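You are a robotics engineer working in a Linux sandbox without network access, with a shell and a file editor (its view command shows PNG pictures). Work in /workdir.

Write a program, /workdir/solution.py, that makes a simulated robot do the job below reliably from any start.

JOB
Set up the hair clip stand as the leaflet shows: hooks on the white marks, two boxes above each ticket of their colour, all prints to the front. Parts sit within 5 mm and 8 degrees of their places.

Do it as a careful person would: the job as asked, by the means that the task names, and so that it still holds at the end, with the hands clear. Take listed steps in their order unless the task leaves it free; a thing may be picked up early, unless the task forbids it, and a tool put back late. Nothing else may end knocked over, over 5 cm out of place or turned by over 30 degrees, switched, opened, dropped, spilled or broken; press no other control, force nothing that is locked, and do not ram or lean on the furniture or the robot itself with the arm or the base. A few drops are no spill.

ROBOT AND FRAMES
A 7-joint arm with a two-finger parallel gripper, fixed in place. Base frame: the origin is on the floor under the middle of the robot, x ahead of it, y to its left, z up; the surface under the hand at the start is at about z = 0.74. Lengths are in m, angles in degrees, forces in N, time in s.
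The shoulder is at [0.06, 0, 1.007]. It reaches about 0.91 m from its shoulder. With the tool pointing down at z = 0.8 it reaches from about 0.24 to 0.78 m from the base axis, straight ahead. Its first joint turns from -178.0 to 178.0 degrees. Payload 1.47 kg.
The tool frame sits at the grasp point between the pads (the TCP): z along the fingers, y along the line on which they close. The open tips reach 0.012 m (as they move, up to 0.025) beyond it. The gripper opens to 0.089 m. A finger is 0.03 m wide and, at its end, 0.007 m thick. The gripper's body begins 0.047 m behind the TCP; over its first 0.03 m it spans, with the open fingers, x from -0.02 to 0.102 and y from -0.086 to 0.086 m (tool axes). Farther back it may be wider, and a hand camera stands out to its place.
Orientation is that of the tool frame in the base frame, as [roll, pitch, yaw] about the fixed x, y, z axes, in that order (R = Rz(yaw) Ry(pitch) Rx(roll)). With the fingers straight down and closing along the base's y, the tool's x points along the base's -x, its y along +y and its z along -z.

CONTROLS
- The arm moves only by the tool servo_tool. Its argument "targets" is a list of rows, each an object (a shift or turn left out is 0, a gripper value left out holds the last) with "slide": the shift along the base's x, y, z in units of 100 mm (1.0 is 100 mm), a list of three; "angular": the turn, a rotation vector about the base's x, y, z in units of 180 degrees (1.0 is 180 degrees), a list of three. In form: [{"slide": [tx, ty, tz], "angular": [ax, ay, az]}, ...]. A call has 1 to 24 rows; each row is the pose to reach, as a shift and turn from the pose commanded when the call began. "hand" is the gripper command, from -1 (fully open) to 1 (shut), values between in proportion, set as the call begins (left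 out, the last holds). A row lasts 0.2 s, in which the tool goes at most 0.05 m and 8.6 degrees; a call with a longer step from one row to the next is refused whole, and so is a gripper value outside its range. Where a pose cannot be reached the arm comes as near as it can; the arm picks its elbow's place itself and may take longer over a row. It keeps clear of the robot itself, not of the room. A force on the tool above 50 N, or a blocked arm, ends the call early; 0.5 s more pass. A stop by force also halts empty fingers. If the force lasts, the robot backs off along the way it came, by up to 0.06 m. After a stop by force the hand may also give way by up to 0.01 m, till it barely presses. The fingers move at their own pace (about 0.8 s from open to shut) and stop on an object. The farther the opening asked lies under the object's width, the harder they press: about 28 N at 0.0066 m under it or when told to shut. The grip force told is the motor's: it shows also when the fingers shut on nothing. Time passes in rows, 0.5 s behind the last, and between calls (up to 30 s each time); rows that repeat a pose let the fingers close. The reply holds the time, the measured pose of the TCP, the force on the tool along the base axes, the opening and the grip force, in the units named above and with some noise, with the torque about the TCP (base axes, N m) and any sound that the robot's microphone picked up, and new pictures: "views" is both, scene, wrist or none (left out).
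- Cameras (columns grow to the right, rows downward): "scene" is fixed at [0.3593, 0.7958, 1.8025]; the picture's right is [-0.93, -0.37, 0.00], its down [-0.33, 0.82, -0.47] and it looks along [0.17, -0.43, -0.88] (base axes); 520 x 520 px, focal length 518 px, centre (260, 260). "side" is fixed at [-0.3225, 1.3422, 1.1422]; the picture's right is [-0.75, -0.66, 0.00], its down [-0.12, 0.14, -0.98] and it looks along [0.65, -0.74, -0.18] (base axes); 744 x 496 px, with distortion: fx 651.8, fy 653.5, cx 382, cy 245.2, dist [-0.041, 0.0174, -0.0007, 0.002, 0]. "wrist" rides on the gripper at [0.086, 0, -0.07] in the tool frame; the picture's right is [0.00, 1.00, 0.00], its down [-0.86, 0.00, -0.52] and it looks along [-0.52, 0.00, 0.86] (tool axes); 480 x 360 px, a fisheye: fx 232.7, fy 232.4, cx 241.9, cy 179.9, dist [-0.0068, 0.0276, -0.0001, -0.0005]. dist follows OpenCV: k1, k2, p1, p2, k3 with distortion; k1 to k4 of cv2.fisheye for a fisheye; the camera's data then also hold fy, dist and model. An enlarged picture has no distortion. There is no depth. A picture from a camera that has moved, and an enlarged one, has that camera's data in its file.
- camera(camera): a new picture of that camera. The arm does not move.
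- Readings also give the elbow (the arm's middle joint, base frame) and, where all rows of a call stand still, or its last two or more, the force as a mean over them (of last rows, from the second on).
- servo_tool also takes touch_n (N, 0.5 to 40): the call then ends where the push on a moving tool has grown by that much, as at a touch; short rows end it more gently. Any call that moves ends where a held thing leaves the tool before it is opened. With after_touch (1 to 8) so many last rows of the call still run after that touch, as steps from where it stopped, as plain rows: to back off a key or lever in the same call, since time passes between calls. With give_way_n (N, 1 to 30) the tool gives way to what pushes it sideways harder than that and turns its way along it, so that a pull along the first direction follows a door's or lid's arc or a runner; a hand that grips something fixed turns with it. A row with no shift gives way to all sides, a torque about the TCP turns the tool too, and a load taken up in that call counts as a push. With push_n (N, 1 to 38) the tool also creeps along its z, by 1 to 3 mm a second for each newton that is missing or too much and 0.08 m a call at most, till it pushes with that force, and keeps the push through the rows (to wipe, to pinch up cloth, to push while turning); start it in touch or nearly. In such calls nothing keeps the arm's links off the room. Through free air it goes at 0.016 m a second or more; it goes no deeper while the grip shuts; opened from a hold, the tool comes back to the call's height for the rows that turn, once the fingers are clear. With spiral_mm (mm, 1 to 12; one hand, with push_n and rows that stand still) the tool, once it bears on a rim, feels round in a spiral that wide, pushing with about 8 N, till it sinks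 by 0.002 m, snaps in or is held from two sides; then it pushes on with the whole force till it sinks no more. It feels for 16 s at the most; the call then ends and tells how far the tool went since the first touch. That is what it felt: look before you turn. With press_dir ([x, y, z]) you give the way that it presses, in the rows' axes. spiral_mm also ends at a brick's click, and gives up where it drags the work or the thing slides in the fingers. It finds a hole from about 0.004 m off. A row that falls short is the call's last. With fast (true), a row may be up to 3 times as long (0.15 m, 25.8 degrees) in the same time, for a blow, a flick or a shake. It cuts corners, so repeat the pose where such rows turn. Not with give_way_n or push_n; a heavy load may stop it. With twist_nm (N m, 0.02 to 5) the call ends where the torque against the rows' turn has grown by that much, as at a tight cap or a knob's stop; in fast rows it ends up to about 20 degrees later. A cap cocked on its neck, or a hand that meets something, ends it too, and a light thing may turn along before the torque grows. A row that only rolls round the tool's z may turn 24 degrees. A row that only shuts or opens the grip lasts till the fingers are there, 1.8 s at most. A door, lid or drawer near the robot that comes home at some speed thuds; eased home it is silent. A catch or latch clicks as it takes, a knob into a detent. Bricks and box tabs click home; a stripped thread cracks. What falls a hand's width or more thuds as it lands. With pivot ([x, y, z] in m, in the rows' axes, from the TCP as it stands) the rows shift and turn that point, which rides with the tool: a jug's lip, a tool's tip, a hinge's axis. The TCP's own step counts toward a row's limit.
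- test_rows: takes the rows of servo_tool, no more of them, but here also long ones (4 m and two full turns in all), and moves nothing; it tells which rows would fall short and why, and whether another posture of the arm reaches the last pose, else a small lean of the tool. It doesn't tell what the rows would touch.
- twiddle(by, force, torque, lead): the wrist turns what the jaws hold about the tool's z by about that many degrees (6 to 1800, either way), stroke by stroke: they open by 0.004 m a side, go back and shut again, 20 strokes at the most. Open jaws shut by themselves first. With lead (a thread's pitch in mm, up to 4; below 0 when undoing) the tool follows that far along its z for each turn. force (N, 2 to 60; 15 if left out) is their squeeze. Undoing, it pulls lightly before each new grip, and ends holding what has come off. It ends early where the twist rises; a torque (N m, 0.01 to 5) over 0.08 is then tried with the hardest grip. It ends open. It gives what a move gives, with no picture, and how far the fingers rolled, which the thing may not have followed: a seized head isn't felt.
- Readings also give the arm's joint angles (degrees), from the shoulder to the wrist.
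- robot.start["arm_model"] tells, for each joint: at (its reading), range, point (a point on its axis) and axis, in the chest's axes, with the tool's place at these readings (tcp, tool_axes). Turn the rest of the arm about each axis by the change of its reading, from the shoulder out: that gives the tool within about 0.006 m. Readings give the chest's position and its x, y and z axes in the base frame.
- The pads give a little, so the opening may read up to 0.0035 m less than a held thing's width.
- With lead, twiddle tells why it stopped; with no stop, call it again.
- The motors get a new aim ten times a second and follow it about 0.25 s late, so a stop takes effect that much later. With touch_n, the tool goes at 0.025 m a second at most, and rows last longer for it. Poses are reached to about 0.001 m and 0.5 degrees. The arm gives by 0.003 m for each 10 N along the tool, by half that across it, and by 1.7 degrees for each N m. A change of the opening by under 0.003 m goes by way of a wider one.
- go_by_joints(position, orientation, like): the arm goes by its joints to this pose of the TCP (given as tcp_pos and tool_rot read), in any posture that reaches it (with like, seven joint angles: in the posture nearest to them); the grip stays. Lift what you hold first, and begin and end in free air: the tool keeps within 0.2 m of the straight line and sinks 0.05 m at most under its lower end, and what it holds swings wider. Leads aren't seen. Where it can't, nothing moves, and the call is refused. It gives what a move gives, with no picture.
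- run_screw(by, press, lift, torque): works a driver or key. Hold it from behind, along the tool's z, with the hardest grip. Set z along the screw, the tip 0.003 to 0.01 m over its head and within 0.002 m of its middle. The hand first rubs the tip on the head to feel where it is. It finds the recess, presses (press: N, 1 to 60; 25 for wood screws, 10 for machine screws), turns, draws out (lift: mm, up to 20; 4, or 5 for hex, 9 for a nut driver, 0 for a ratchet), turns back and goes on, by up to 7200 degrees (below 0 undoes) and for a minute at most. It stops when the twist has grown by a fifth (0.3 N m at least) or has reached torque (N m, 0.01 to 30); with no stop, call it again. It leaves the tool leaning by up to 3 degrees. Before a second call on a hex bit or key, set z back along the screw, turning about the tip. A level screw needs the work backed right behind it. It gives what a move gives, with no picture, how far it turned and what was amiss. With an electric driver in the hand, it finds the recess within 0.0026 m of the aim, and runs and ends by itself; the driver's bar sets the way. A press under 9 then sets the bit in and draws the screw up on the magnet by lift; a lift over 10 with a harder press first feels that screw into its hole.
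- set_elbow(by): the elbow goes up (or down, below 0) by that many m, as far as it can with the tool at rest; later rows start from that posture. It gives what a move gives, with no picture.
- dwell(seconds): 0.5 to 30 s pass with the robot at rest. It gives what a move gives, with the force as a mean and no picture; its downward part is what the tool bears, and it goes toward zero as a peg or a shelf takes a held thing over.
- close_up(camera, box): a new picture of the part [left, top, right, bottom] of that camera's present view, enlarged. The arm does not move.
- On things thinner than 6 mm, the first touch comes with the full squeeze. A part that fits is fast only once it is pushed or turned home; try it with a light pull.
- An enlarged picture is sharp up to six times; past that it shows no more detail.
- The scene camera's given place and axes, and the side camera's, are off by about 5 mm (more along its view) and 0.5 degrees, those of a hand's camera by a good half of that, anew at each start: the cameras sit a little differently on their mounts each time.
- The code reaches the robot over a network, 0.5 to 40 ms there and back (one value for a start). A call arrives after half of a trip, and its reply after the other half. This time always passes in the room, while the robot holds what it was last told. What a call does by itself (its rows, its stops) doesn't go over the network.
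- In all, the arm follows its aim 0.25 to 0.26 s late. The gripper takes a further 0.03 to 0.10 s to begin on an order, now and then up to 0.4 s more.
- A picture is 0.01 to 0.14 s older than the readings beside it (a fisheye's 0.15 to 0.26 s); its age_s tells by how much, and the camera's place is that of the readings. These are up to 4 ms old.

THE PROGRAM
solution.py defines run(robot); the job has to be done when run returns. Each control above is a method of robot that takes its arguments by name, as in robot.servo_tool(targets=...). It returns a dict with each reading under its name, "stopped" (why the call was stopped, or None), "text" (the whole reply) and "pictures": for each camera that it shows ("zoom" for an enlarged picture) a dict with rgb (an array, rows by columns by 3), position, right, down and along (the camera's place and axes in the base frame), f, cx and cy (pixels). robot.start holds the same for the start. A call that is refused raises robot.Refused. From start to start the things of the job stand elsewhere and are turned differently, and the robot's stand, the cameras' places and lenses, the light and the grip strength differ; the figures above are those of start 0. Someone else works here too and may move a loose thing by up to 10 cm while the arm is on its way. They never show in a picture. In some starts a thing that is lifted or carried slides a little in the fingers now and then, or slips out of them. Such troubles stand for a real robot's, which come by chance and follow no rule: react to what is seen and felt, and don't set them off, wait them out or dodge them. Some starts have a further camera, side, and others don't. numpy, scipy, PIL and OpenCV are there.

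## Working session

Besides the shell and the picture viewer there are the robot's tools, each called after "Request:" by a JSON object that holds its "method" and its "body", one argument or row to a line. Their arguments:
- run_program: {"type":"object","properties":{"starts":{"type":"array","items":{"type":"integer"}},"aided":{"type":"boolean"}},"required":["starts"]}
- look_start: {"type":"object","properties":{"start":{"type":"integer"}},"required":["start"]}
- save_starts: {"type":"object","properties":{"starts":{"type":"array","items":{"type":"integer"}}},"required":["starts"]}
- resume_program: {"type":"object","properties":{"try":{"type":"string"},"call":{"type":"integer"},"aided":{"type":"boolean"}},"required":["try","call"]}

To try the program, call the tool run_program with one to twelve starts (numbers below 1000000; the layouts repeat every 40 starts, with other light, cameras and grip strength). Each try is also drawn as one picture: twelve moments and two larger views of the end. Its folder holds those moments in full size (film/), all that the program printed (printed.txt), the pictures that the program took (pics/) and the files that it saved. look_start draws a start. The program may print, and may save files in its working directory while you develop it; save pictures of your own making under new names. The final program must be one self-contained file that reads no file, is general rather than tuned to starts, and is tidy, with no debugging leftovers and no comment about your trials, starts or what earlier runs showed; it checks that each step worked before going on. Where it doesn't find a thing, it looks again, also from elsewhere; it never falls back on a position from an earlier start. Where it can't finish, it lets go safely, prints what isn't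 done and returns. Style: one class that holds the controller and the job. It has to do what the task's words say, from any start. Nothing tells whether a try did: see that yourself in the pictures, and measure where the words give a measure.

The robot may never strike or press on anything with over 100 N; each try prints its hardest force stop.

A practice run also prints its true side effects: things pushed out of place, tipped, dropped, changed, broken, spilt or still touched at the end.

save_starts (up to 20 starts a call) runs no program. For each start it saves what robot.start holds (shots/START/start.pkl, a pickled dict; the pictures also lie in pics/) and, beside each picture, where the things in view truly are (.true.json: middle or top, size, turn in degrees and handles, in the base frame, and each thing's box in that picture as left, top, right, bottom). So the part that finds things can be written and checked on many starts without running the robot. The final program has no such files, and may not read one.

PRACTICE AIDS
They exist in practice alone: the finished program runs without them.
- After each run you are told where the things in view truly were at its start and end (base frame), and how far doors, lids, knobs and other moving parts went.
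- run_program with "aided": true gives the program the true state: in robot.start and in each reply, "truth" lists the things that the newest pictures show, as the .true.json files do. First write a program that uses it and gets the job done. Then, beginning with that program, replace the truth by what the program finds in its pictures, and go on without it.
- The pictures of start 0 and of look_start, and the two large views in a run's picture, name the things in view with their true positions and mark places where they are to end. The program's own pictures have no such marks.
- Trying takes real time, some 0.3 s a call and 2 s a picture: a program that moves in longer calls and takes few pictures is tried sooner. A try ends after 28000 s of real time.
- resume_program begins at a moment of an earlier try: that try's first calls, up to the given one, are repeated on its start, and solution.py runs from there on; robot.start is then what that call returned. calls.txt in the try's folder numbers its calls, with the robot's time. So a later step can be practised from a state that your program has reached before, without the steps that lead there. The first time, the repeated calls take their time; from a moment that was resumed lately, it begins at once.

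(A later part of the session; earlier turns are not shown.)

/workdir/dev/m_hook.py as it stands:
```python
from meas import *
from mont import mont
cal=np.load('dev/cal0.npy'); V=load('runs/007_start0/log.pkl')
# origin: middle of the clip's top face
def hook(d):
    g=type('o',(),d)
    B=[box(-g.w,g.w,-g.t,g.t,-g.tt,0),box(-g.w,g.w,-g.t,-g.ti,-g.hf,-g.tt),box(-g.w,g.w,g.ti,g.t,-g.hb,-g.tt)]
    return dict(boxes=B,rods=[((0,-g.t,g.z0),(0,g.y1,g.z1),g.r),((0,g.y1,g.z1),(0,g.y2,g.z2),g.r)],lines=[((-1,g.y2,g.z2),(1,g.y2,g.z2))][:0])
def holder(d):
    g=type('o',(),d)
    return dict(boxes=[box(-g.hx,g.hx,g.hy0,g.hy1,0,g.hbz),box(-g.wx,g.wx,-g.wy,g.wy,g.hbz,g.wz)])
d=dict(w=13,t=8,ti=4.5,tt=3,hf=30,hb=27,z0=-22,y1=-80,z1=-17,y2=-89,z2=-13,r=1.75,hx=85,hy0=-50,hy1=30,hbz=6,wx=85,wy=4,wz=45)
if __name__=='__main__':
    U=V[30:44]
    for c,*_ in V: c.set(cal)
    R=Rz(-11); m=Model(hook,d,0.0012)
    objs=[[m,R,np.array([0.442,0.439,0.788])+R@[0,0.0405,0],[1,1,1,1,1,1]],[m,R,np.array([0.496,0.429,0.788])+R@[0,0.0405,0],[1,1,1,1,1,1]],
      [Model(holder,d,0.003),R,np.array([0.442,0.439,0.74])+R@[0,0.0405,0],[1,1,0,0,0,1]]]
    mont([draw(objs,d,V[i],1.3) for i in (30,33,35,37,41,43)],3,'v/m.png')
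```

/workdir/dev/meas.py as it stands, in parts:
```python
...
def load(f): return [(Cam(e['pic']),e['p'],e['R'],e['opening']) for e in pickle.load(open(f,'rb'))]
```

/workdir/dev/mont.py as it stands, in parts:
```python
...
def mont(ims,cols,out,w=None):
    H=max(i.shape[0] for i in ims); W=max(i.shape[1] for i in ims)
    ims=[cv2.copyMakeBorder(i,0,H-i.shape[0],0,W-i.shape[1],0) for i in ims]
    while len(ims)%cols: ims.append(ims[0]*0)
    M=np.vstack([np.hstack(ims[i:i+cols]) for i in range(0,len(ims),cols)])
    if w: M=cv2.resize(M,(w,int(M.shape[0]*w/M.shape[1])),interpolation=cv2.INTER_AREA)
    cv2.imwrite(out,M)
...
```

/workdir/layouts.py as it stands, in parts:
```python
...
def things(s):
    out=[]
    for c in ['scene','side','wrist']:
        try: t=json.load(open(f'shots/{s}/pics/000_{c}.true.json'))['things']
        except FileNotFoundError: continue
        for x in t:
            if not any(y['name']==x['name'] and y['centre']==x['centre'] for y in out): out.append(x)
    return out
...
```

```bash
cd /workdir; cat dev/meas.py; cat dev/m_stand.py; cat dev/m_hook2.py; cat layouts.py; cat dev/mont.py
```

```text
from geo import *
def box(x0,x1,y0,y1,z0,z1): return np.array([[min(x0,x1),min(y0,y1),min(z0,z1)],[max(x0,x1),max(y0,y1),max(z0,z1)]])/1000
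def edges_of(B):
    E=[]
    for lo,hi in B:
        for ax in range(3):
            u,v=(ax+1)%3,(ax+2)%3
            for a in (lo,hi):
                for b in (lo,hi):
                    p=lo.copy();p[u]=a[u];p[v]=b[v];q=p.copy();q[ax]=hi[ax];E.append((p,q))
    return np.array(E).reshape(-1,2,3)
def inside(P,B): return ((P[:,None]>B[None,:,0])&(P[:,None]<B[None,:,1])).all(2).any(1)
def blocked(P,c,B,eps=2e-4):
    d=c-P; d=np.where(np.abs(d)<1e-9,1e-9,d)
    t0=(B[None,:,0]+eps-P[:,None])/d[:,None]; t1=(B[None,:,1]-eps-P[:,None])/d[:,None]
    a=np.minimum(t0,t1).max(2); b=np.maximum(t0,t1).min(2)
    return ((a<b)&(b>0)&(a<1)).any(1)
def hand_boxes(op):
    o=op*500; tip=25-13*(op/0.089)**2.5
    B=[box(-40,40,-56,56,-170,-45)]
    for s in (-1,1):
        B+= [box(-19,19,s*(o-3),s*(o+18),-30,tip+4),box(-22,22,s*(o-12),s*(o+48),-70,-15)]
    return np.array(B)
class Model:
    """fn(d)->dict(boxes,lines,rods,hidden)"""
    def __init__(s,fn,d,step=0.002):
        s.fn=fn; m=fn(d); B=np.array(m['boxes']); E=s.segs(m); nb=12*len(B)
        idx=[];ts=[]
        for i,(a,b) in enumerate(E):
            L=np.linalg.norm(b-a); n=max(1,int(min(L/step,25))); t=(np.arange(n)+.5)/n
            if i<nb:
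                if L<0.0025: continue
                P=a+t[:,None]*(b-a); ax=np.argmax(np.abs(b-a)); u,v=np.eye(3)[(ax+1)%3]*3e-4,np.eye(3)[(ax+2)%3]*3e-4
                k=sum(inside(P+i1*u+i2*v,B).astype(int) for i1 in(-1,1) for i2 in(-1,1)); t=t[k%2==1]
            idx+=[i]*len(t); ts+=list(t)
        s.idx=np.array(idx); s.t=np.array(ts)
    def segs(s,m):
        E=list(edges_of(np.array(m['boxes'])))+[np.array(l)/1000 for l in m.get('lines',[])]; s.rad=[0]*len(E)
        for a,b,r in m.get('rods',[]):
            E+=[np.array([a,b])/1000]*2; s.rad+=[r/1000,-r/1000]
        return np.array(E)
    def pts(s,d):
        m=s.fn(d); E=s.segs(m)[s.idx]; T=E[:,1]-E[:,0]
        return E[:,0]+s.t[:,None]*T, T/np.linalg.norm(T,axis=1)[:,None], np.array(s.rad)[s.idx], np.array(list(m['boxes'])+m.get('hidden',[]))
def world(P,T,r,R,t,c):
    P=P@R.T+t; T=T@R.T; n=np.cross(T,P-c.p); n/=np.linalg.norm(n,axis=1)[:,None]
    return P+n*r[:,None],T
def search(c,uv,n,rng):
    if not hasattr(c,'g'): c.g=cv2.GaussianBlur(np.sqrt(c.img.astype(np.float32)+4),(0,0),0.8)
    k=np.arange(-rng-1,rng+1.1,0.5); tv=np.stack([-n[:,1],n[:,0]],1); prof=0
    for j in (-2,0,2):
        X=(uv+j*tv)[:,None]+k[None,:,None]*n[:,None]
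        prof=prof+cv2.remap(c.g,X[...,0].astype(np.float32),X[...,1].astype(np.float32),cv2.INTER_LINEAR,borderMode=cv2.BORDER_REPLICATE)/3
    g=np.linalg.norm(prof[:,2:]-prof[:,:-2],axis=2); k=k[1:-1]
    pk=(g[:,1:-1]>=g[:,:-2])&(g[:,1:-1]>g[:,2:]); sc=np.where(pk,np.sqrt(g[:,1:-1])*np.exp(-.5*(k[1:-1]/(rng*.7))**2),0)
    i=sc.argmax(1)+1; r=np.arange(len(i)); a,b,cc=g[r,i-1],g[r,i],g[r,i+1]
    off=k[i]+0.25*(a-cc)/np.minimum(a-2*b+cc,-1e-6)
    return off,np.where(sc.max(1)>0,b,0)
def fit(objs,d,views,cal,free,freecal=True,ranges=(4,3,2,1.5,1,1,.7,.7),fixed=(),verbose=True):
    """objs: list of [model,R,t,dofmask]; views: (cam,p,R,opening)"""
    for mm in ranges:
        M=[]
        for c,*_ in views: c.set(cal)
        for oi,(m,R,t,dof) in enumerate(objs):
            P,T,r,B=m.pts(d)
            for c,tp,tR,op in views:
                W,Tw=world(P,T,r,R,t,c); uv=c.proj(W); h,w=c.img.shape[:2]
                ok=(((W-c.p)@c.R)[:,2]>0.02)&(uv>4).all(1)&(uv[:,0]<w-5)&(uv[:,1]<h-5)
                for m2,R2,t2,_ in objs: ok&=~blocked((W-t2)@R2,(c.p-t2)@R2,m2.pts(d)[3] if m2 is not m else B)
                ok&=~blocked((W-tp)@tR,(c.p-tp)@tR,hand_boxes(op))
                dv=c.proj(W+Tw*1e-3)-uv; L=np.linalg.norm(dv,axis=1); sc=c.f/np.linalg.norm(W-c.p,axis=1)/1000
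                ok&=L>0.25*sc
                i=np.nonzero(ok)[0]
                if len(i)<3: continue
                n=np.stack([-dv[i,1],dv[i,0]],1)/L[i,None]
                off,g=search(c,uv[i],n,max(2.5,mm*np.median(sc[i])))
                k=g>0.08; M.append((oi,c,i[k],uv[i][k]+n[k]*off[k,None],n[k],np.minimum(g[k]/0.4,1)**.5,np.maximum(1,.2*mm*sc[i][k])))
        def unpack(x):
            d2=dict(d); 
            for j,kx in enumerate(free): d2[kx]=d[kx]+x[j]
            j=len(free); c2=cal+x[j:j+6]*1e-3*freecal; j+=6; ps=[]
            for m,R,t,dof in objs:
                v=x[j:j+6]*np.array(dof)*1e-3; j+=6; ps.append((rv(v[3:])@R,t+v[:3]))
            return d2,c2,ps
        def res(x):
            d2,c2,ps=unpack(x); out=[]; pts=[o[0].pts(d2) for o in objs]
            for c,*_ in views: c.set(c2)
            for oi,c,i,q,n,w,s in M:
                P,T,r,B=pts[oi]; W,_=world(P[i],T[i],r[i],*ps[oi],c); out.append(((c.proj(W)-q)*n).sum(1)*w/s)
            return np.concatenate(out+[x*0.05])
        o=least_squares(res,np.zeros(len(free)+6+6*len(objs)),loss='cauchy',f_scale=1,diff_step=None,max_nfev=6,x_scale=1)
        d,cal,ps=unpack(o.x)
        for ob,(R,t) in zip(objs,ps): ob[1],ob[2]=R,t
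    if verbose:
        print('n',len(o.fun),'med',np.median(np.abs(o.fun)),'cal',cal*1000)
        print({k:round(float(d[k]),2) for k in free})
        for m,R,t,_ in objs: print(t,Rot.from_matrix(R).as_euler('xyz',degrees=True))
    for c,*_ in views: c.set(cal)
    return d,cal
def draw(objs,d,view,scale=2):
    c,tp,tR,op=view; im=cv2.resize((255*(c.img[:,:,::-1]/255)**.75).astype(np.uint8),None,fx=scale,fy=scale,interpolation=cv2.INTER_CUBIC)
    for m,R,t,_ in objs:
        P,T,r,B=m.pts(d); W,_=world(P,T,r,R,t,c); ok=((W-c.p)@c.R)[:,2]>0.02
        for m2,R2,t2,_ in objs: ok&=~blocked((W-t2)@R2,(c.p-t2)@R2,m2.pts(d)[3])
        for u in c.proj(W[ok]):
            if np.abs(u).max()<3000: cv2.circle(im,tuple(((u+.5)*scale*8-4).astype(int)),8,(0,0,255),-1,cv2.LINE_AA,3)
    return im
def load(f): return [(Cam(e['pic']),e['p'],e['R'],e['opening']) for e in pickle.load(open(f,'rb'))]
from meas import *
from mont import mont
def stand(d):
    g=type('o',(),d)
    B=[box(-150,150,-75,75,0,g.bz),box(-g.sx,g.sx,g.sy0,g.sy1,g.bz,g.sz)]
    for s in (-1,1):
        B+=[box(s*g.px0,s*g.px1,g.py0,g.py1,g.bz,g.pz),
            box(s*g.px0,s*g.px1,g.hy0,g.hy1,g.pz,g.hz),box(s*g.px0,s*g.px1,g.hy2,g.py1,g.pz,g.hz),box(s*g.hx,s*g.px1,g.hy1,g.hy2,g.pz,g.hz),
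            box(s*g.px0,s*g.px1,g.ky0,g.py0,g.kz0,g.kz1),box(s*g.px0,s*g.px1,g.ky0,g.ky1,g.kz1,g.kz2),box(s*g.kx,s*g.px1,g.ky1,g.py0,g.kz1,g.kz2)]
    return dict(boxes=B)
d=dict(bz=8,sx=150,sy0=-75,sy1=-70,sz=34,px0=122,px1=142,py0=35,py1=65,pz=200,hy0=46,hy1=52,hy2=58,hz=220,hx=137,ky0=20,ky1=25,kz0=142,kz1=148,kz2=168,kx=137)
if __name__=='__main__':
    V=load('runs/005_start0/log.pkl'); U=[v for i,v in enumerate(V) if i>=2 and (i-2)%4!=0]
    objs=[[Model(stand,d),Rz(-172),np.array([0.575,0.263,0.74]),[1,1,0,0,0,1]]]
    d,cal=fit(objs,d,U,np.zeros(6),[],ranges=(5,4,3,2))
    d,cal=fit(objs,d,U,cal,list(d),ranges=(3,2,1.5,1,1,.7))
    np.save('dev/cal0.npy',cal)
    mont([draw(objs,d,V[i]) for i in (4,5,8,20)],2,'v/m.png')
from m_hook import *
d.update(z0=-20.5,z1=-13,z2=-9,y1=-78,y2=-87.5,wz=44)
U=V[30:44]
R=Rz(-11); m=Model(hook,d,0.0012); Rt=R@rv([0.017,0,0])
objs=[[m,Rt,np.array([0.442,0.439,0.788])+R@[0.0005,0.0405,0],[1,1,1,1,1,1]],[m,Rt,np.array([0.496,0.429,0.788])+R@[0,0.0405,0],[1,1,1,1,1,1]],
  [Model(holder,d,0.003),R,np.array([0.442,0.439,0.74])+R@[0,0.0405,0],[1,1,0,0,0,1]],
  [m,Rz(-54)@rv([0.297,0,0]),np.array([0.358,0.424,0.752])+Rz(-54)@rv([0.297,0,0])@[0,0.0405,0.015],[1,1,1,1,1,1]]]
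d,_=fit(objs,d,U,cal,['z0','z1','z2'],freecal=False,ranges=(3,2,2))
d,_=fit(objs,d,U,cal,[k for k in d if k not in('y2',)],freecal=False,ranges=(2,1.5,1,1,.7,.7))
mont([draw(objs,d,V[i],1.3) for i in (30,33,41)],3,'v/m1.png')
R,t=objs[0][1:3]
print('tip',(tri([(V[33][0],np.array([1229-624,322])/1.3),(V[35][0],np.array([1747-1248,459])/1.3),(V[41][0],np.array([642,954-624])/1.3),(V[37][0],np.array([317,1123-624])/1.3)])[0]-t)@R)
def bx(d):
    g=type('o',(),d); a=np.linspace(0,2*np.pi,25)
    L=[((g.hr*np.cos(a[i]),s*g.tt,g.hz+g.hr*np.sin(a[i])),(g.hr*np.cos(a[i+1]),s*g.tt,g.hz+g.hr*np.sin(a[i+1]))) for i in range(24) for s in(-1,1)]
    return dict(boxes=[box(-g.w,g.w,-g.t,g.t,0,g.h),box(-g.tw,g.tw,-g.tt,g.tt,g.h,g.H)],lines=L)
def carton(d):
    g=type('o',(),d); return dict(boxes=[box(-g.cx,g.cx,-g.cy,g.cy,0,g.cz)])
d=dict(w=28,t=8,h=75,H=101,tw=28,tt=1,hr=6,hz=88,cx=33.5,cy=133,cz=32)
m=Model(bx,d,0.002); R=Rz(-98)
objs=[[m,R,np.array([x,y,0.744]),[1,1,0,1,1,1]] for x,y in [(0.373,-0.088),(0.417,-0.094),(0.461,-0.1),(0.504,-0.106)]]+[[Model(carton,d,0.004),R,np.array([0.482,-0.103,0.74]),[1,1,0,0,0,1]]]
U=V[46:56]
d,_=fit(objs,d,U,cal,list(d),freecal=False,ranges=(3,2,2,1.5,1,1,.7,.7))
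mont([cv2.imread('v/m1.png'),np.hstack([draw(objs,d,V[i],1.3) for i in (47,51,55)])],1,'v/m.png')
import json,glob,pickle,numpy as np
def things(s):
    out=[]
    for c in ['scene','side','wrist']:
        try: t=json.load(open(f'shots/{s}/pics/000_{c}.true.json'))['things']
        except FileNotFoundError: continue
        for x in t:
            if not any(y['name']==x['name'] and y['centre']==x['centre'] for y in out): out.append(x)
    return out
if __name__=='__main__':
  for s in range(40):
    st=pickle.load(open(f'shots/{s}/start.pkl','rb'))
    print('==',s,list(st['pictures']),'tcp',st['tcp_pos'],st['tool_rot'],'chest',st['chest position'],'cam',st['pictures']['scene']['position'])
    T=sorted(things(s),key=lambda x:(x['name'],x['centre'][0]))
    bx=[x for x in T if x['name']=='hair clip box']
    for x in T:
        if x['name']!='hair clip box': print('   ',x['name'],x['centre'],x['size'],x['yaw'],x['tilt'])
    print('    boxes',len(bx),bx[0]['centre'],bx[-1]['centre'],[b['yaw'] for b in bx],bx[0]['size'])
import sys,pickle,cv2,numpy as np
def mont(ims,cols,out,w=None):
    H=max(i.shape[0] for i in ims); W=max(i.shape[1] for i in ims)
    ims=[cv2.copyMakeBorder(i,0,H-i.shape[0],0,W-i.shape[1],0) for i in ims]
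    while len(ims)%cols: ims.append(ims[0]*0)
    M=np.vstack([np.hstack(ims[i:i+cols]) for i in range(0,len(ims),cols)])
    if w: M=cv2.resize(M,(w,int(M.shape[0]*w/M.shape[1])),interpolation=cv2.INTER_AREA)
    cv2.imwrite(out,M)
if __name__=='__main__':
    log=pickle.load(open(sys.argv[1],'rb')); a,b=int(sys.argv[2]),int(sys.argv[3]); cols=int(sys.argv[4]) if len(sys.argv)>4 else 4
    ims=[]
    for i,e in list(enumerate(log))[a:b]:
        im=e['pic']['rgb'][:,:,::-1].copy(); cv2.putText(im,f"{i} {e['tag']}",(3,14),0,0.5,(0,255,255),1); ims.append(im)
    mont(ims,cols,'v/m.png')
```

View /workdir/start0/pics/000_scene.png

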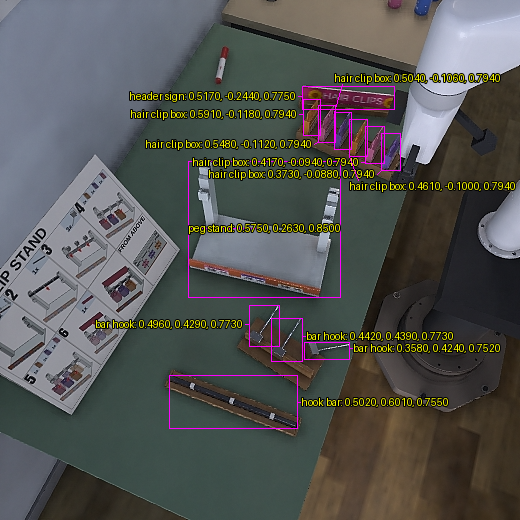

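```bash
cd /workdir; python3 - <<'E'
import pickle,cv2,numpy as np,sys
sys.path.insert(0,'dev')
from mont import mont
for k,rng in enumerate([range(0,12),range(12,24),range(24,36)]):
    ims=[]
    for s in rng:
        st=pickle.load(open(f'shots/{s}/start.pkl','rb'))
        im=st['pictures']['scene']['rgb'][:,:,::-1].copy(); cv2.putText(im,str(s),(3,20),0,0.7,(0,255,255),2); ims.append(im)
    mont(ims,4,f'v/sc{k}.png')
st=pickle.load(open(f'shots/0/start.pkl','rb'))
print({k:v for k,v in st.items() if k!='pictures'})
E
cat shots/0/pics/000_scene.true.json | head -60
```

```text
{'stopped': None, 'text': 'time_s: 0.0\ntcp_pos: [0.3399, 0.1948, 1.1195]\ntool_rot: [180.0, 0.0, 180.0]\ncontact_force: [-0.2, 0.2, -0.5]\ntorque: [0.01, -0.01, -0.04]\nopening: 0.0888\nfinger_force: 0.1\njoint angles: [55.1, -26.7, -14.8, 116.3, -6.6, 89.6, -138.1]\nelbow: [0.0215, -0.0779, 1.2936]\nchest position: [-0.0, -0.0, 1.007]\nchest axes: [[1.0, 0.0, 0.0], [0.0, 1.0, 0.0], [0.0, 0.0, 1.0]]', 'time_s': 0.0, 'tcp_pos': [0.3399, 0.1948, 1.1195], 'tool_rot': [180.0, 0.0, 180.0], 'contact_force': [-0.2, 0.2, -0.5], 'torque': [0.01, -0.01, -0.04], 'opening': 0.0888, 'finger_force': 0.1, 'joint angles': [55.1, -26.7, -14.8, 116.3, -6.6, 89.6, -138.1], 'elbow': [0.0215, -0.0779, 1.2936], 'chest position': [-0.0, -0.0, 1.007], 'chest axes': [[1.0, 0.0, 0.0], [0.0, 1.0, 0.0], [0.0, 0.0, 1.0]], 'arm_model': {'at': [55.14, -26.65, -14.82, 116.28, -6.59, 89.61, -138.12], 'range': [[-175.0, 175.0], [-116.0, 118.0], [-175.0, 175.0], [-3.0, 181.0], [-175.0, 175.0], [-95.0, 178.0], [-175.0, 175.0]], 'point': [[0.06, 0.0, 0.0], [0.06, 0.0, 0.0], [-0.0151, -0.1079, 0.2619], [0.0218, -0.0783, 0.2846], [0.2831, 0.1441, 0.3593], [0.2831, 0.1441, 0.3593], [0.3397, 0.1948, 0.2623]], 'axis': [[0.0, 0.0, 1.0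], [-0.8206, 0.5716, 0.0], [-0.2564, -0.3681, 0.8937], [-0.6626, 0.7401, 0.1148], [0.7445, 0.6676, -0.0068], [-0.6676, 0.7445, 0.0], [0.0, 0.0, -1.0]], 'slides': [False, False, False, False, False, False, False], 'tcp': [0.3397, 0.1948, 0.1125], 'tool_axes': [[-1.0, 0.0, 0.0], [0.0, 1.0, 0.0], [0.0, 0.0, -1.0]]}}
{"time_s": 0.0, "things": [{"name": "peg stand", "centre": [0.575, 0.263, 0.85], "size": [0.3, 0.15, 0.22], "yaw": -172.0, "tilt": 0, "foot_top_z": [0.74, 0.96], "box": [188, 161, 340, 297]}, {"name": "hook bar", "centre": [0.502, 0.601, 0.755], "size": [0.27, 0.008, 0.022], "yaw": 2.0, "tilt": 0, "foot_top_z": [0.744, 0.766], "box": [169, 375, 297, 428]}, {"name": "header sign", "centre": [0.517, -0.244, 0.775], "size": [0.27, 0.004, 0.062], "yaw": -166.0, "tilt": 0, "foot_top_z": [0.744, 0.806], "box": [302, 86, 394, 109]}, {"name": "bar hook", "centre": [0.358, 0.424, 0.752], "size": [0.026, 0.097, 0.03], "yaw": -54.0, "tilt": 17, "foot_top_z": [0.724, 0.781], "box": [304, 342, 349, 359]}, {"name": "hair clip box", "centre": [0.417, -0.094, 0.794], "size": [0.056, 0.016, 0.101], "yaw": -98.0, "tilt": 0, "foot_top_z": [0.744, 0.845], "box": [365, 126, 384, 163]}, {"name": "hair clip box", "centre": [0.548, -0.112, 0.794], "size": [0.056, 0.016, 0.101], "yaw": -98.0, "tilt": 0, "foot_top_z": [0.744, 0.845], "box": [318, 105, 335, 142]}, {"name": "bar hook", "centre": [0.442, 0.439, 0.773], "size": [0.026, 0.097, 0.03], "yaw": -11.0, "tilt": 1, "foot_top_z": [0.758, 0.789], "box": [271, 318, 302, 361]}, {"name": "hair clip box", "centre": [0.373, -0.088, 0.794], "size": [0.056, 0.016, 0.101], "yaw": -98.0, "tilt": 0, "foot_top_z": [0.744, 0.845], "box": [381, 133, 400, 170]}, {"name": "hair clip box", "centre": [0.504, -0.106, 0.794], "size": [0.056, 0.016, 0.101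], "yaw": -98.0, "tilt": 0, "foot_top_z": [0.744, 0.845], "box": [334, 112, 351, 149]}, {"name": "bar hook", "centre": [0.496, 0.429, 0.773], "size": [0.026, 0.097, 0.03], "yaw": -11.0, "tilt": 1, "foot_top_z": [0.758, 0.789], "box": [249, 305, 279, 346]}, {"name": "hair clip box", "centre": [0.461, -0.1, 0.794], "size": [0.056, 0.016, 0.101], "yaw": -98.0, "tilt": 0, "foot_top_z": [0.744, 0.845], "box": [349, 119, 367, 156]}, {"name": "hair clip box", "centre": [0.591, -0.118, 0.794], "size": [0.056, 0.016, 0.101], "yaw": -98.0, "tilt": 0, "foot_top_z": [0.744, 0.845], "box": [303, 99, 320, 135]}]}
```

View /workdir/v/sc0.png

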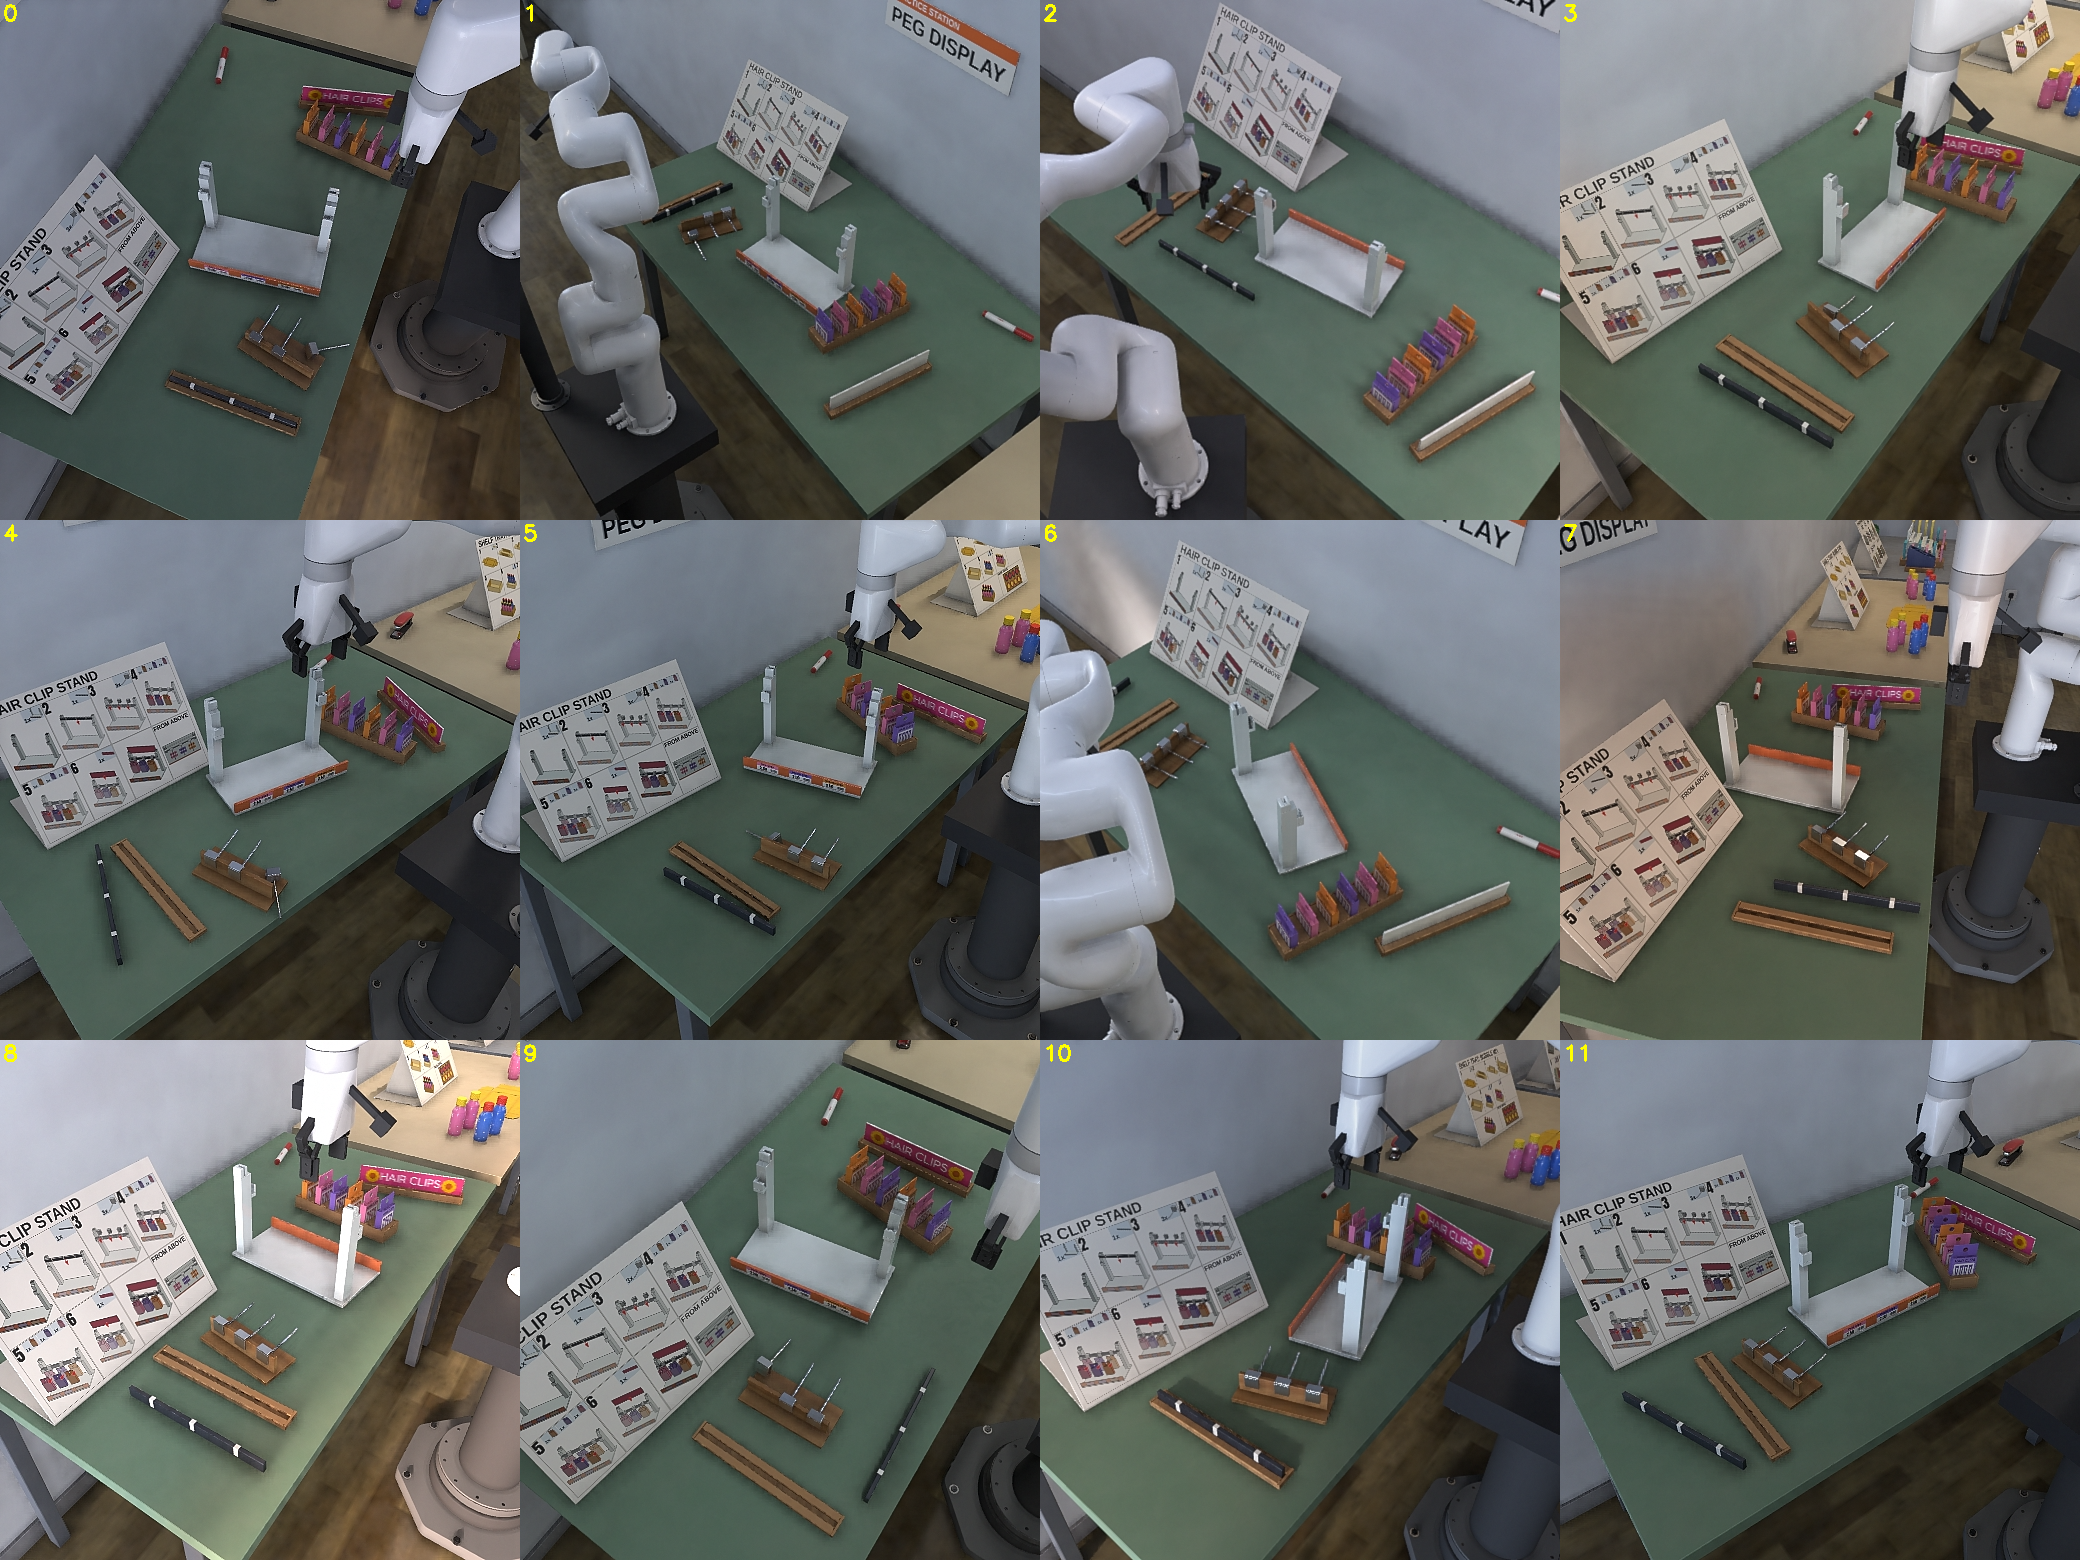

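```bash
cd /workdir; python3 - <<'E'
from layouts import *
for s in range(40):
    T=things(s); st=pickle.load(open(f'shots/{s}/start.pkl','rb'))
    f=lambda x:f"({x['centre'][0]*1000:.0f},{x['centre'][1]*1000:.0f},{x['centre'][2]*1000:.0f}|{x['yaw']:.0f}{'/%d'%x['tilt'] if x['tilt']>1 else ''})"
    g=lambda n:' '.join(f(x) for x in sorted(T,key=lambda x:x['centre'][0]) if x['name']==n)
    bx=sorted([x for x in T if x['name']=='hair clip box'],key=lambda x:x['centre'][0])
    print(s,'St',g('peg stand'),'Bar',g('hook bar'),'Sg',g('header sign'),'H',g('bar hook'),'B',len(bx),f(bx[0]),f(bx[-1]), set(x['name'] for x in T)-{'peg stand','hook bar','header sign','bar hook','hair clip box'} or '')
E
```

```text
0 St (575,263,850|-172) Bar (502,601,755|2) Sg (517,-244,775|-166) H (358,424,752|-54/17) (442,439,773|-11) (496,429,773|-11) B 6 (373,-88,794|-98) (591,-118,794|-98) 
1 St (585,154,850|-81) Bar (508,550,751|-1) Sg (524,-259,775|173) H (423,379,752|-8/17) (487,406,773|-14) (540,392,773|-14) B 6 (506,-74,794|-94) (725,-90,794|-94) 
2 St (517,-317,850|55) Bar (512,-42,751|53) Sg (132,-568,775|119) H (623,-87,773|-36) (667,-119,773|-36) (712,-151,773|-36) B 6 (167,-399,794|-140) (309,-567,794|-140) {'hook holder'}
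3 St (518,161,850|-89) Bar (448,647,751|5) Sg (518,-266,775|-166) H (369,433,773|-12) (422,421,773|-12) (470,392,752|0/17) B 6 (351,-96,794|-86) (571,-82,794|-86) {'hook holder', 'slotted carton'}
4 St (504,246,850|-100) Bar (432,725,751|160) Sg (444,-174,775|160) H (238,483,754|-122/14) (329,476,773|18) (382,494,773|18) B 6 (365,-40,794|-79) (580,2,794|-79) {'hook holder'}
5 St (506,274,850|-162) Bar (370,740,751|-173) Sg (372,-112,775|178) H (273,515,773|10) (327,524,773|10) (421,553,752|89/17) B 6 (379,60,794|-108) (588,-9,794|-108) {'slotted carton'}
6 St (563,162,850|67) Bar (430,710,751|8) Sg (584,-247,775|158) H (428,422,773|9) (482,431,773|9) (537,439,773|9) B 6 (344,-61,794|-105) (557,-118,794|-105) {'hook holder'}
7 St (605,298,850|-6) Bar (411,615,751|2) Sg (469,-149,775|-171) H (376,507,773|-28) (425,482,773|-28) (473,456,773|-28) B 6 (446,18,794|-99) (663,-18,794|-99) {'hook holder'}
8 St (515,204,850|-6) Bar (437,687,751|0) Sg (445,-236,775|-165) H (410,474,773|-9) (464,465,773|-9) (518,456,773|-9) B 6 (421,-9,794|-98) (639,-41,794|-98) {'bar holder', 'hook holder'}
9 St (674,137,850|-172) Bar (359,347,751|-86) Sg (642,-240,775|179) H (490,379,773|3) (544,382,773|3) (619,347,752|-1/17) B 6 (508,-69,794|-101) (724,-111,794|-101) 
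10 St (424,149,850|104) Bar (398,568,755|3) Sg (378,-220,775|158) H (329,384,773|21) (380,404,773|21) (431,423,773|21) B 6 (379,-75,794|-88) (599,-66,794|-88) {'hook holder', 'slotted carton'}
11 St (495,279,850|-91) Bar (406,749,751|-158) Sg (520,-136,775|-176) H (378,511,773|9) (432,519,773|9) (487,527,773|9) B 6 (424,56,794|-117) (620,-44,794|-117) {'slotted carton', 'sign holder'}
12 St (525,159,850|-137) Bar (419,554,755|3) Sg (438,-305,775|-155) H (372,419,773|7) (427,425,773|7) (482,431,773|7) B 6 (321,-119,794|-96) (539,-141,794|-96) {'slotted carton', 'sign holder'}
13 St (566,151,850|-160) Bar (433,617,755|-8) Sg (448,-224,775|160) H (369,390,773|26) (419,415,773|26) (468,439,773|26) B 6 (309,-97,794|-84) (528,-74,794|-84) {'hook holder'}
14 St (502,228,850|89) Bar (493,722,751|8) Sg (460,-197,775|-166) H (328,463,773|30) (376,490,773|30) (423,518,773|30) B 6 (368,-8,794|-111) (573,-86,794|-111) {'slotted carton'}
15 St (503,283,850|-163) Bar (505,583,751|5) Sg (448,-147,775|-177) H (379,475,773|2) (434,477,773|2) (489,479,773|2) B 6 (440,-17,794|-101) (656,-58,794|-101) {'slotted carton', 'sign holder'}
16 St (590,240,850|-14) Bar (515,671,755|-14) Sg (471,-203,775|175) H (396,521,773|-32) (442,491,773|-32) (489,462,773|-32) B 6 (332,-80,794|-64) (529,18,794|-64) {'hook holder', 'slotted carton'}
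17 St (441,291,850|0) Bar (417,673,751|-6) Sg (423,-163,775|162) H (254,471,761|-15/10) (341,434,773|9) (395,443,773|9) B 6 (351,34,794|-91) (571,30,794|-91) {'hook holder'}
18 St (557,-351,850|90) Bar (921,31,751|-67) Sg (297,-601,775|141) H (610,-20,773|-41) (651,-57,773|-41) (692,-93,773|-41) B 6 (268,-386,794|-136) (421,-545,794|-136) {'slotted carton', 'sign holder'}
19 St (524,199,850|158) Bar (540,649,751|174) Sg (477,-304,775|-179) H (446,416,773|-8) (501,409,773|-8) (555,401,773|-8) B 6 (446,-84,794|-69) (651,-3,794|-69) 
20 St (481,221,850|86) Bar (421,612,755|2) Sg (461,-230,775|-173) H (395,466,773|-7) (449,460,773|-7) (504,454,773|-7) B 6 (316,-138,794|-72) (526,-70,794|-72) 
21 St (533,158,850|92) Bar (517,704,751|153) Sg (541,-228,775|169) H (454,484,754|-143/15) (525,432,773|-24) (575,410,773|-24) B 6 (302,-60,794|-97) (520,-85,794|-97) 
22 St (542,284,850|-166) Bar (244,514,751|85) Sg (393,-93,775|157) H (317,525,773|-31) (364,496,773|-31) (410,468,773|-31) B 6 (424,43,794|-91) (644,39,794|-91) {'slotted carton'}
23 St (478,326,850|179) Bar (491,644,751|180) Sg (553,0,775|161) H (341,520,773|14) (394,533,773|14) (484,555,753|84/17) B 6 (327,167,794|-98) (545,138,794|-98) 
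24 St (519,114,850|170) Bar (509,580,755|2) Sg (593,-213,775|157) H (402,371,773|-8) (457,364,773|-8) (511,356,773|-8) B 6 (506,-83,794|-85) (725,-65,794|-85) {'hook holder'}
25 St (568,306,850|83) Bar (159,530,755|40) Sg (781,-42,775|-119) H (214,379,773|7) (269,386,773|7) (323,393,773|7) B 6 (560,-19,794|-47) (721,131,794|-47) {'bar holder', 'hook holder'}
26 St (685,3,850|55) Bar (591,390,755|-6) Sg (624,-463,775|-155) H (456,230,773|13) (510,243,773|13) (563,255,773|13) B 6 (430,-272,794|-87) (650,-261,794|-87) {'slotted carton'}
27 St (505,326,850|169) Bar (442,744,751|4) Sg (520,-117,775|179) H (285,523,752|-26/17) (362,524,773|-27) (411,499,773|-27) B 6 (404,8,794|-100) (620,-30,794|-100) {'hook holder'}
28 St (540,270,850|23) Bar (455,762,751|-14) Sg (518,-179,775|150) H (318,462,773|26) (367,487,773|26) (417,511,773|26) B 6 (364,46,794|-93) (584,37,794|-93) {'hook holder'}
29 St (473,154,850|31) Bar (288,448,751|-87) Sg (555,-184,775|-154) H (374,468,773|5) (429,473,773|5) (484,477,773|5) B 6 (382,-46,794|-89) (602,-42,794|-89) {'hook holder'}
30 St (351,379,850|169) Bar (-1,675,755|35) Sg (658,120,775|-155) H (142,524,773|75) (156,577,773|75) (171,630,773|75) B 6 (472,150,794|-49) (639,293,794|-49) {'bar holder', 'hook holder'}
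31 St (484,186,850|-84) Bar (440,701,751|25) Sg (425,-236,775|-159) H (239,485,755|-117/14) (318,456,773|-3) (381,418,752|-7/17) B 6 (374,-96,794|-88) (594,-88,794|-88) {'bar holder', 'hook holder'}
32 St (504,133,850|143) Bar (610,471,751|-89) Sg (508,-239,775|164) H (401,434,773|-28) (447,387,752|-34/17) (499,383,773|-28) B 6 (364,-97,794|-92) (584,-103,794|-92) {'hook holder'}
33 St (527,298,850|-4) Bar (431,697,755|4) Sg (524,-98,775|-172) H (315,560,773|-11) (370,550,773|-11) (424,540,773|-11) B 6 (282,25,794|-98) (500,-6,794|-98) {'slotted carton', 'sign holder'}
34 St (320,-481,850|-122) Bar (420,-249,751|7) Sg (-88,-471,775|92) H (529,-488,752|-64/17) (531,-378,773|-80) (540,-432,773|-80) B 6 (27,-492,794|161) (97,-283,794|161) {'slotted carton', 'sign holder'}
35 St (562,155,850|72) Bar (540,668,751|21) Sg (579,-281,775|178) H (392,389,773|10) (446,398,773|10) (500,408,773|10) B 6 (425,-174,794|-74) (637,-115,794|-74) {'bar holder', 'hook holder'}
36 St (668,34,850|-177) Bar (539,471,755|-3) Sg (577,-348,775|-164) H (439,284,773|20) (490,303,773|20) (542,321,773|20) B 6 (486,-120,794|-110) (692,-196,794|-110) {'slotted carton', 'sign holder'}
37 St (266,-472,850|7) Bar (787,-470,751|-101) Sg (-151,-378,775|64) H (513,-439,752|-75/17) (526,-372,773|-72) (548,-496,753|-52/17) B 6 (42,-367,794|-177) (55,-587,794|-177) {'slotted carton', 'sign holder'}
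38 St (469,275,850|-112) Bar (380,692,755|-9) Sg (385,-155,775|179) H (373,512,752|-26/17) (432,533,773|-22) (483,513,773|-22) B 6 (274,-5,794|-80) (491,34,794|-80) {'slotted carton', 'sign holder'}
39 St (472,180,850|-18) Bar (382,622,755|16) Sg (412,-203,775|175) H (370,468,773|-37) (414,435,773|-37) (457,402,773|-37) B 6 (387,-39,794|-89) (607,-35,794|-89) {'slotted carton'}
```

```bash
cd /workdir; python3 - <<'E'
import pickle,cv2,numpy as np,sys
sys.path.insert(0,'dev')
from mont import mont
log=pickle.load(open('runs/007_start0/log.pkl','rb'))
print([(i,e['tag']) for i,e in enumerate(log)])
ims=[]
for i in list(range(0,len(log),3))[:20]:
    im=log[i]['pic']['rgb'][:,:,::-1].copy(); cv2.putText(im,str(i),(3,20),0,0.7,(0,255,255),2); ims.append(im)
mont(ims,5,'v/m.png',2000)
E
```

```text
[(0, 'stand0_all'), (1, 'stand0_l'), (2, 'stand0_r'), (3, 'lat'), (4, 'lat'), (5, 'lat'), (6, 'stand1_all'), (7, 'stand1_l'), (8, 'stand1_r'), (9, 'stand2_all'), (10, 'stand2_l'), (11, 'stand2_r'), (12, 'stand3_all'), (13, 'stand3_l'), (14, 'stand3_r'), (15, 'stand4_all'), (16, 'stand4_l'), (17, 'stand4_r'), (18, 'stand5_all'), (19, 'stand5_l'), (20, 'stand5_r'), (21, 'stand6_all'), (22, 'stand6_l'), (23, 'stand6_r'), (24, 'stand7_all'), (25, 'stand7_l'), (26, 'stand7_r'), (27, 'stand8_all'), (28, 'stand8_l'), (29, 'stand8_r'), (30, 'hk0_all'), (31, 'hk0'), (32, 'hk1_all'), (33, 'hk1'), (34, 'hk2_all'), (35, 'hk2'), (36, 'hk3_all'), (37, 'hk3'), (38, 'hk4_all'), (39, 'hk4'), (40, 'hk5_all'), (41, 'hk5'), (42, 'hk6_all'), (43, 'hk6'), (44, 'leafz'), (45, 'leafz'), (46, 'box0_all'), (47, 'box0'), (48, 'box1_all'), (49, 'box1'), (50, 'box2_all'), (51, 'box2'), (52, 'box3_all'), (53, 'box3'), (54, 'box4_all'), (55, 'box4'), (56, 'w 0.0888'), (57, 'w 0.0709'), (58, 'w 0.0560'), (59,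 'w 0.0307'), (60, 'w 0.0159'), (61, 'w 0.0000')]
```

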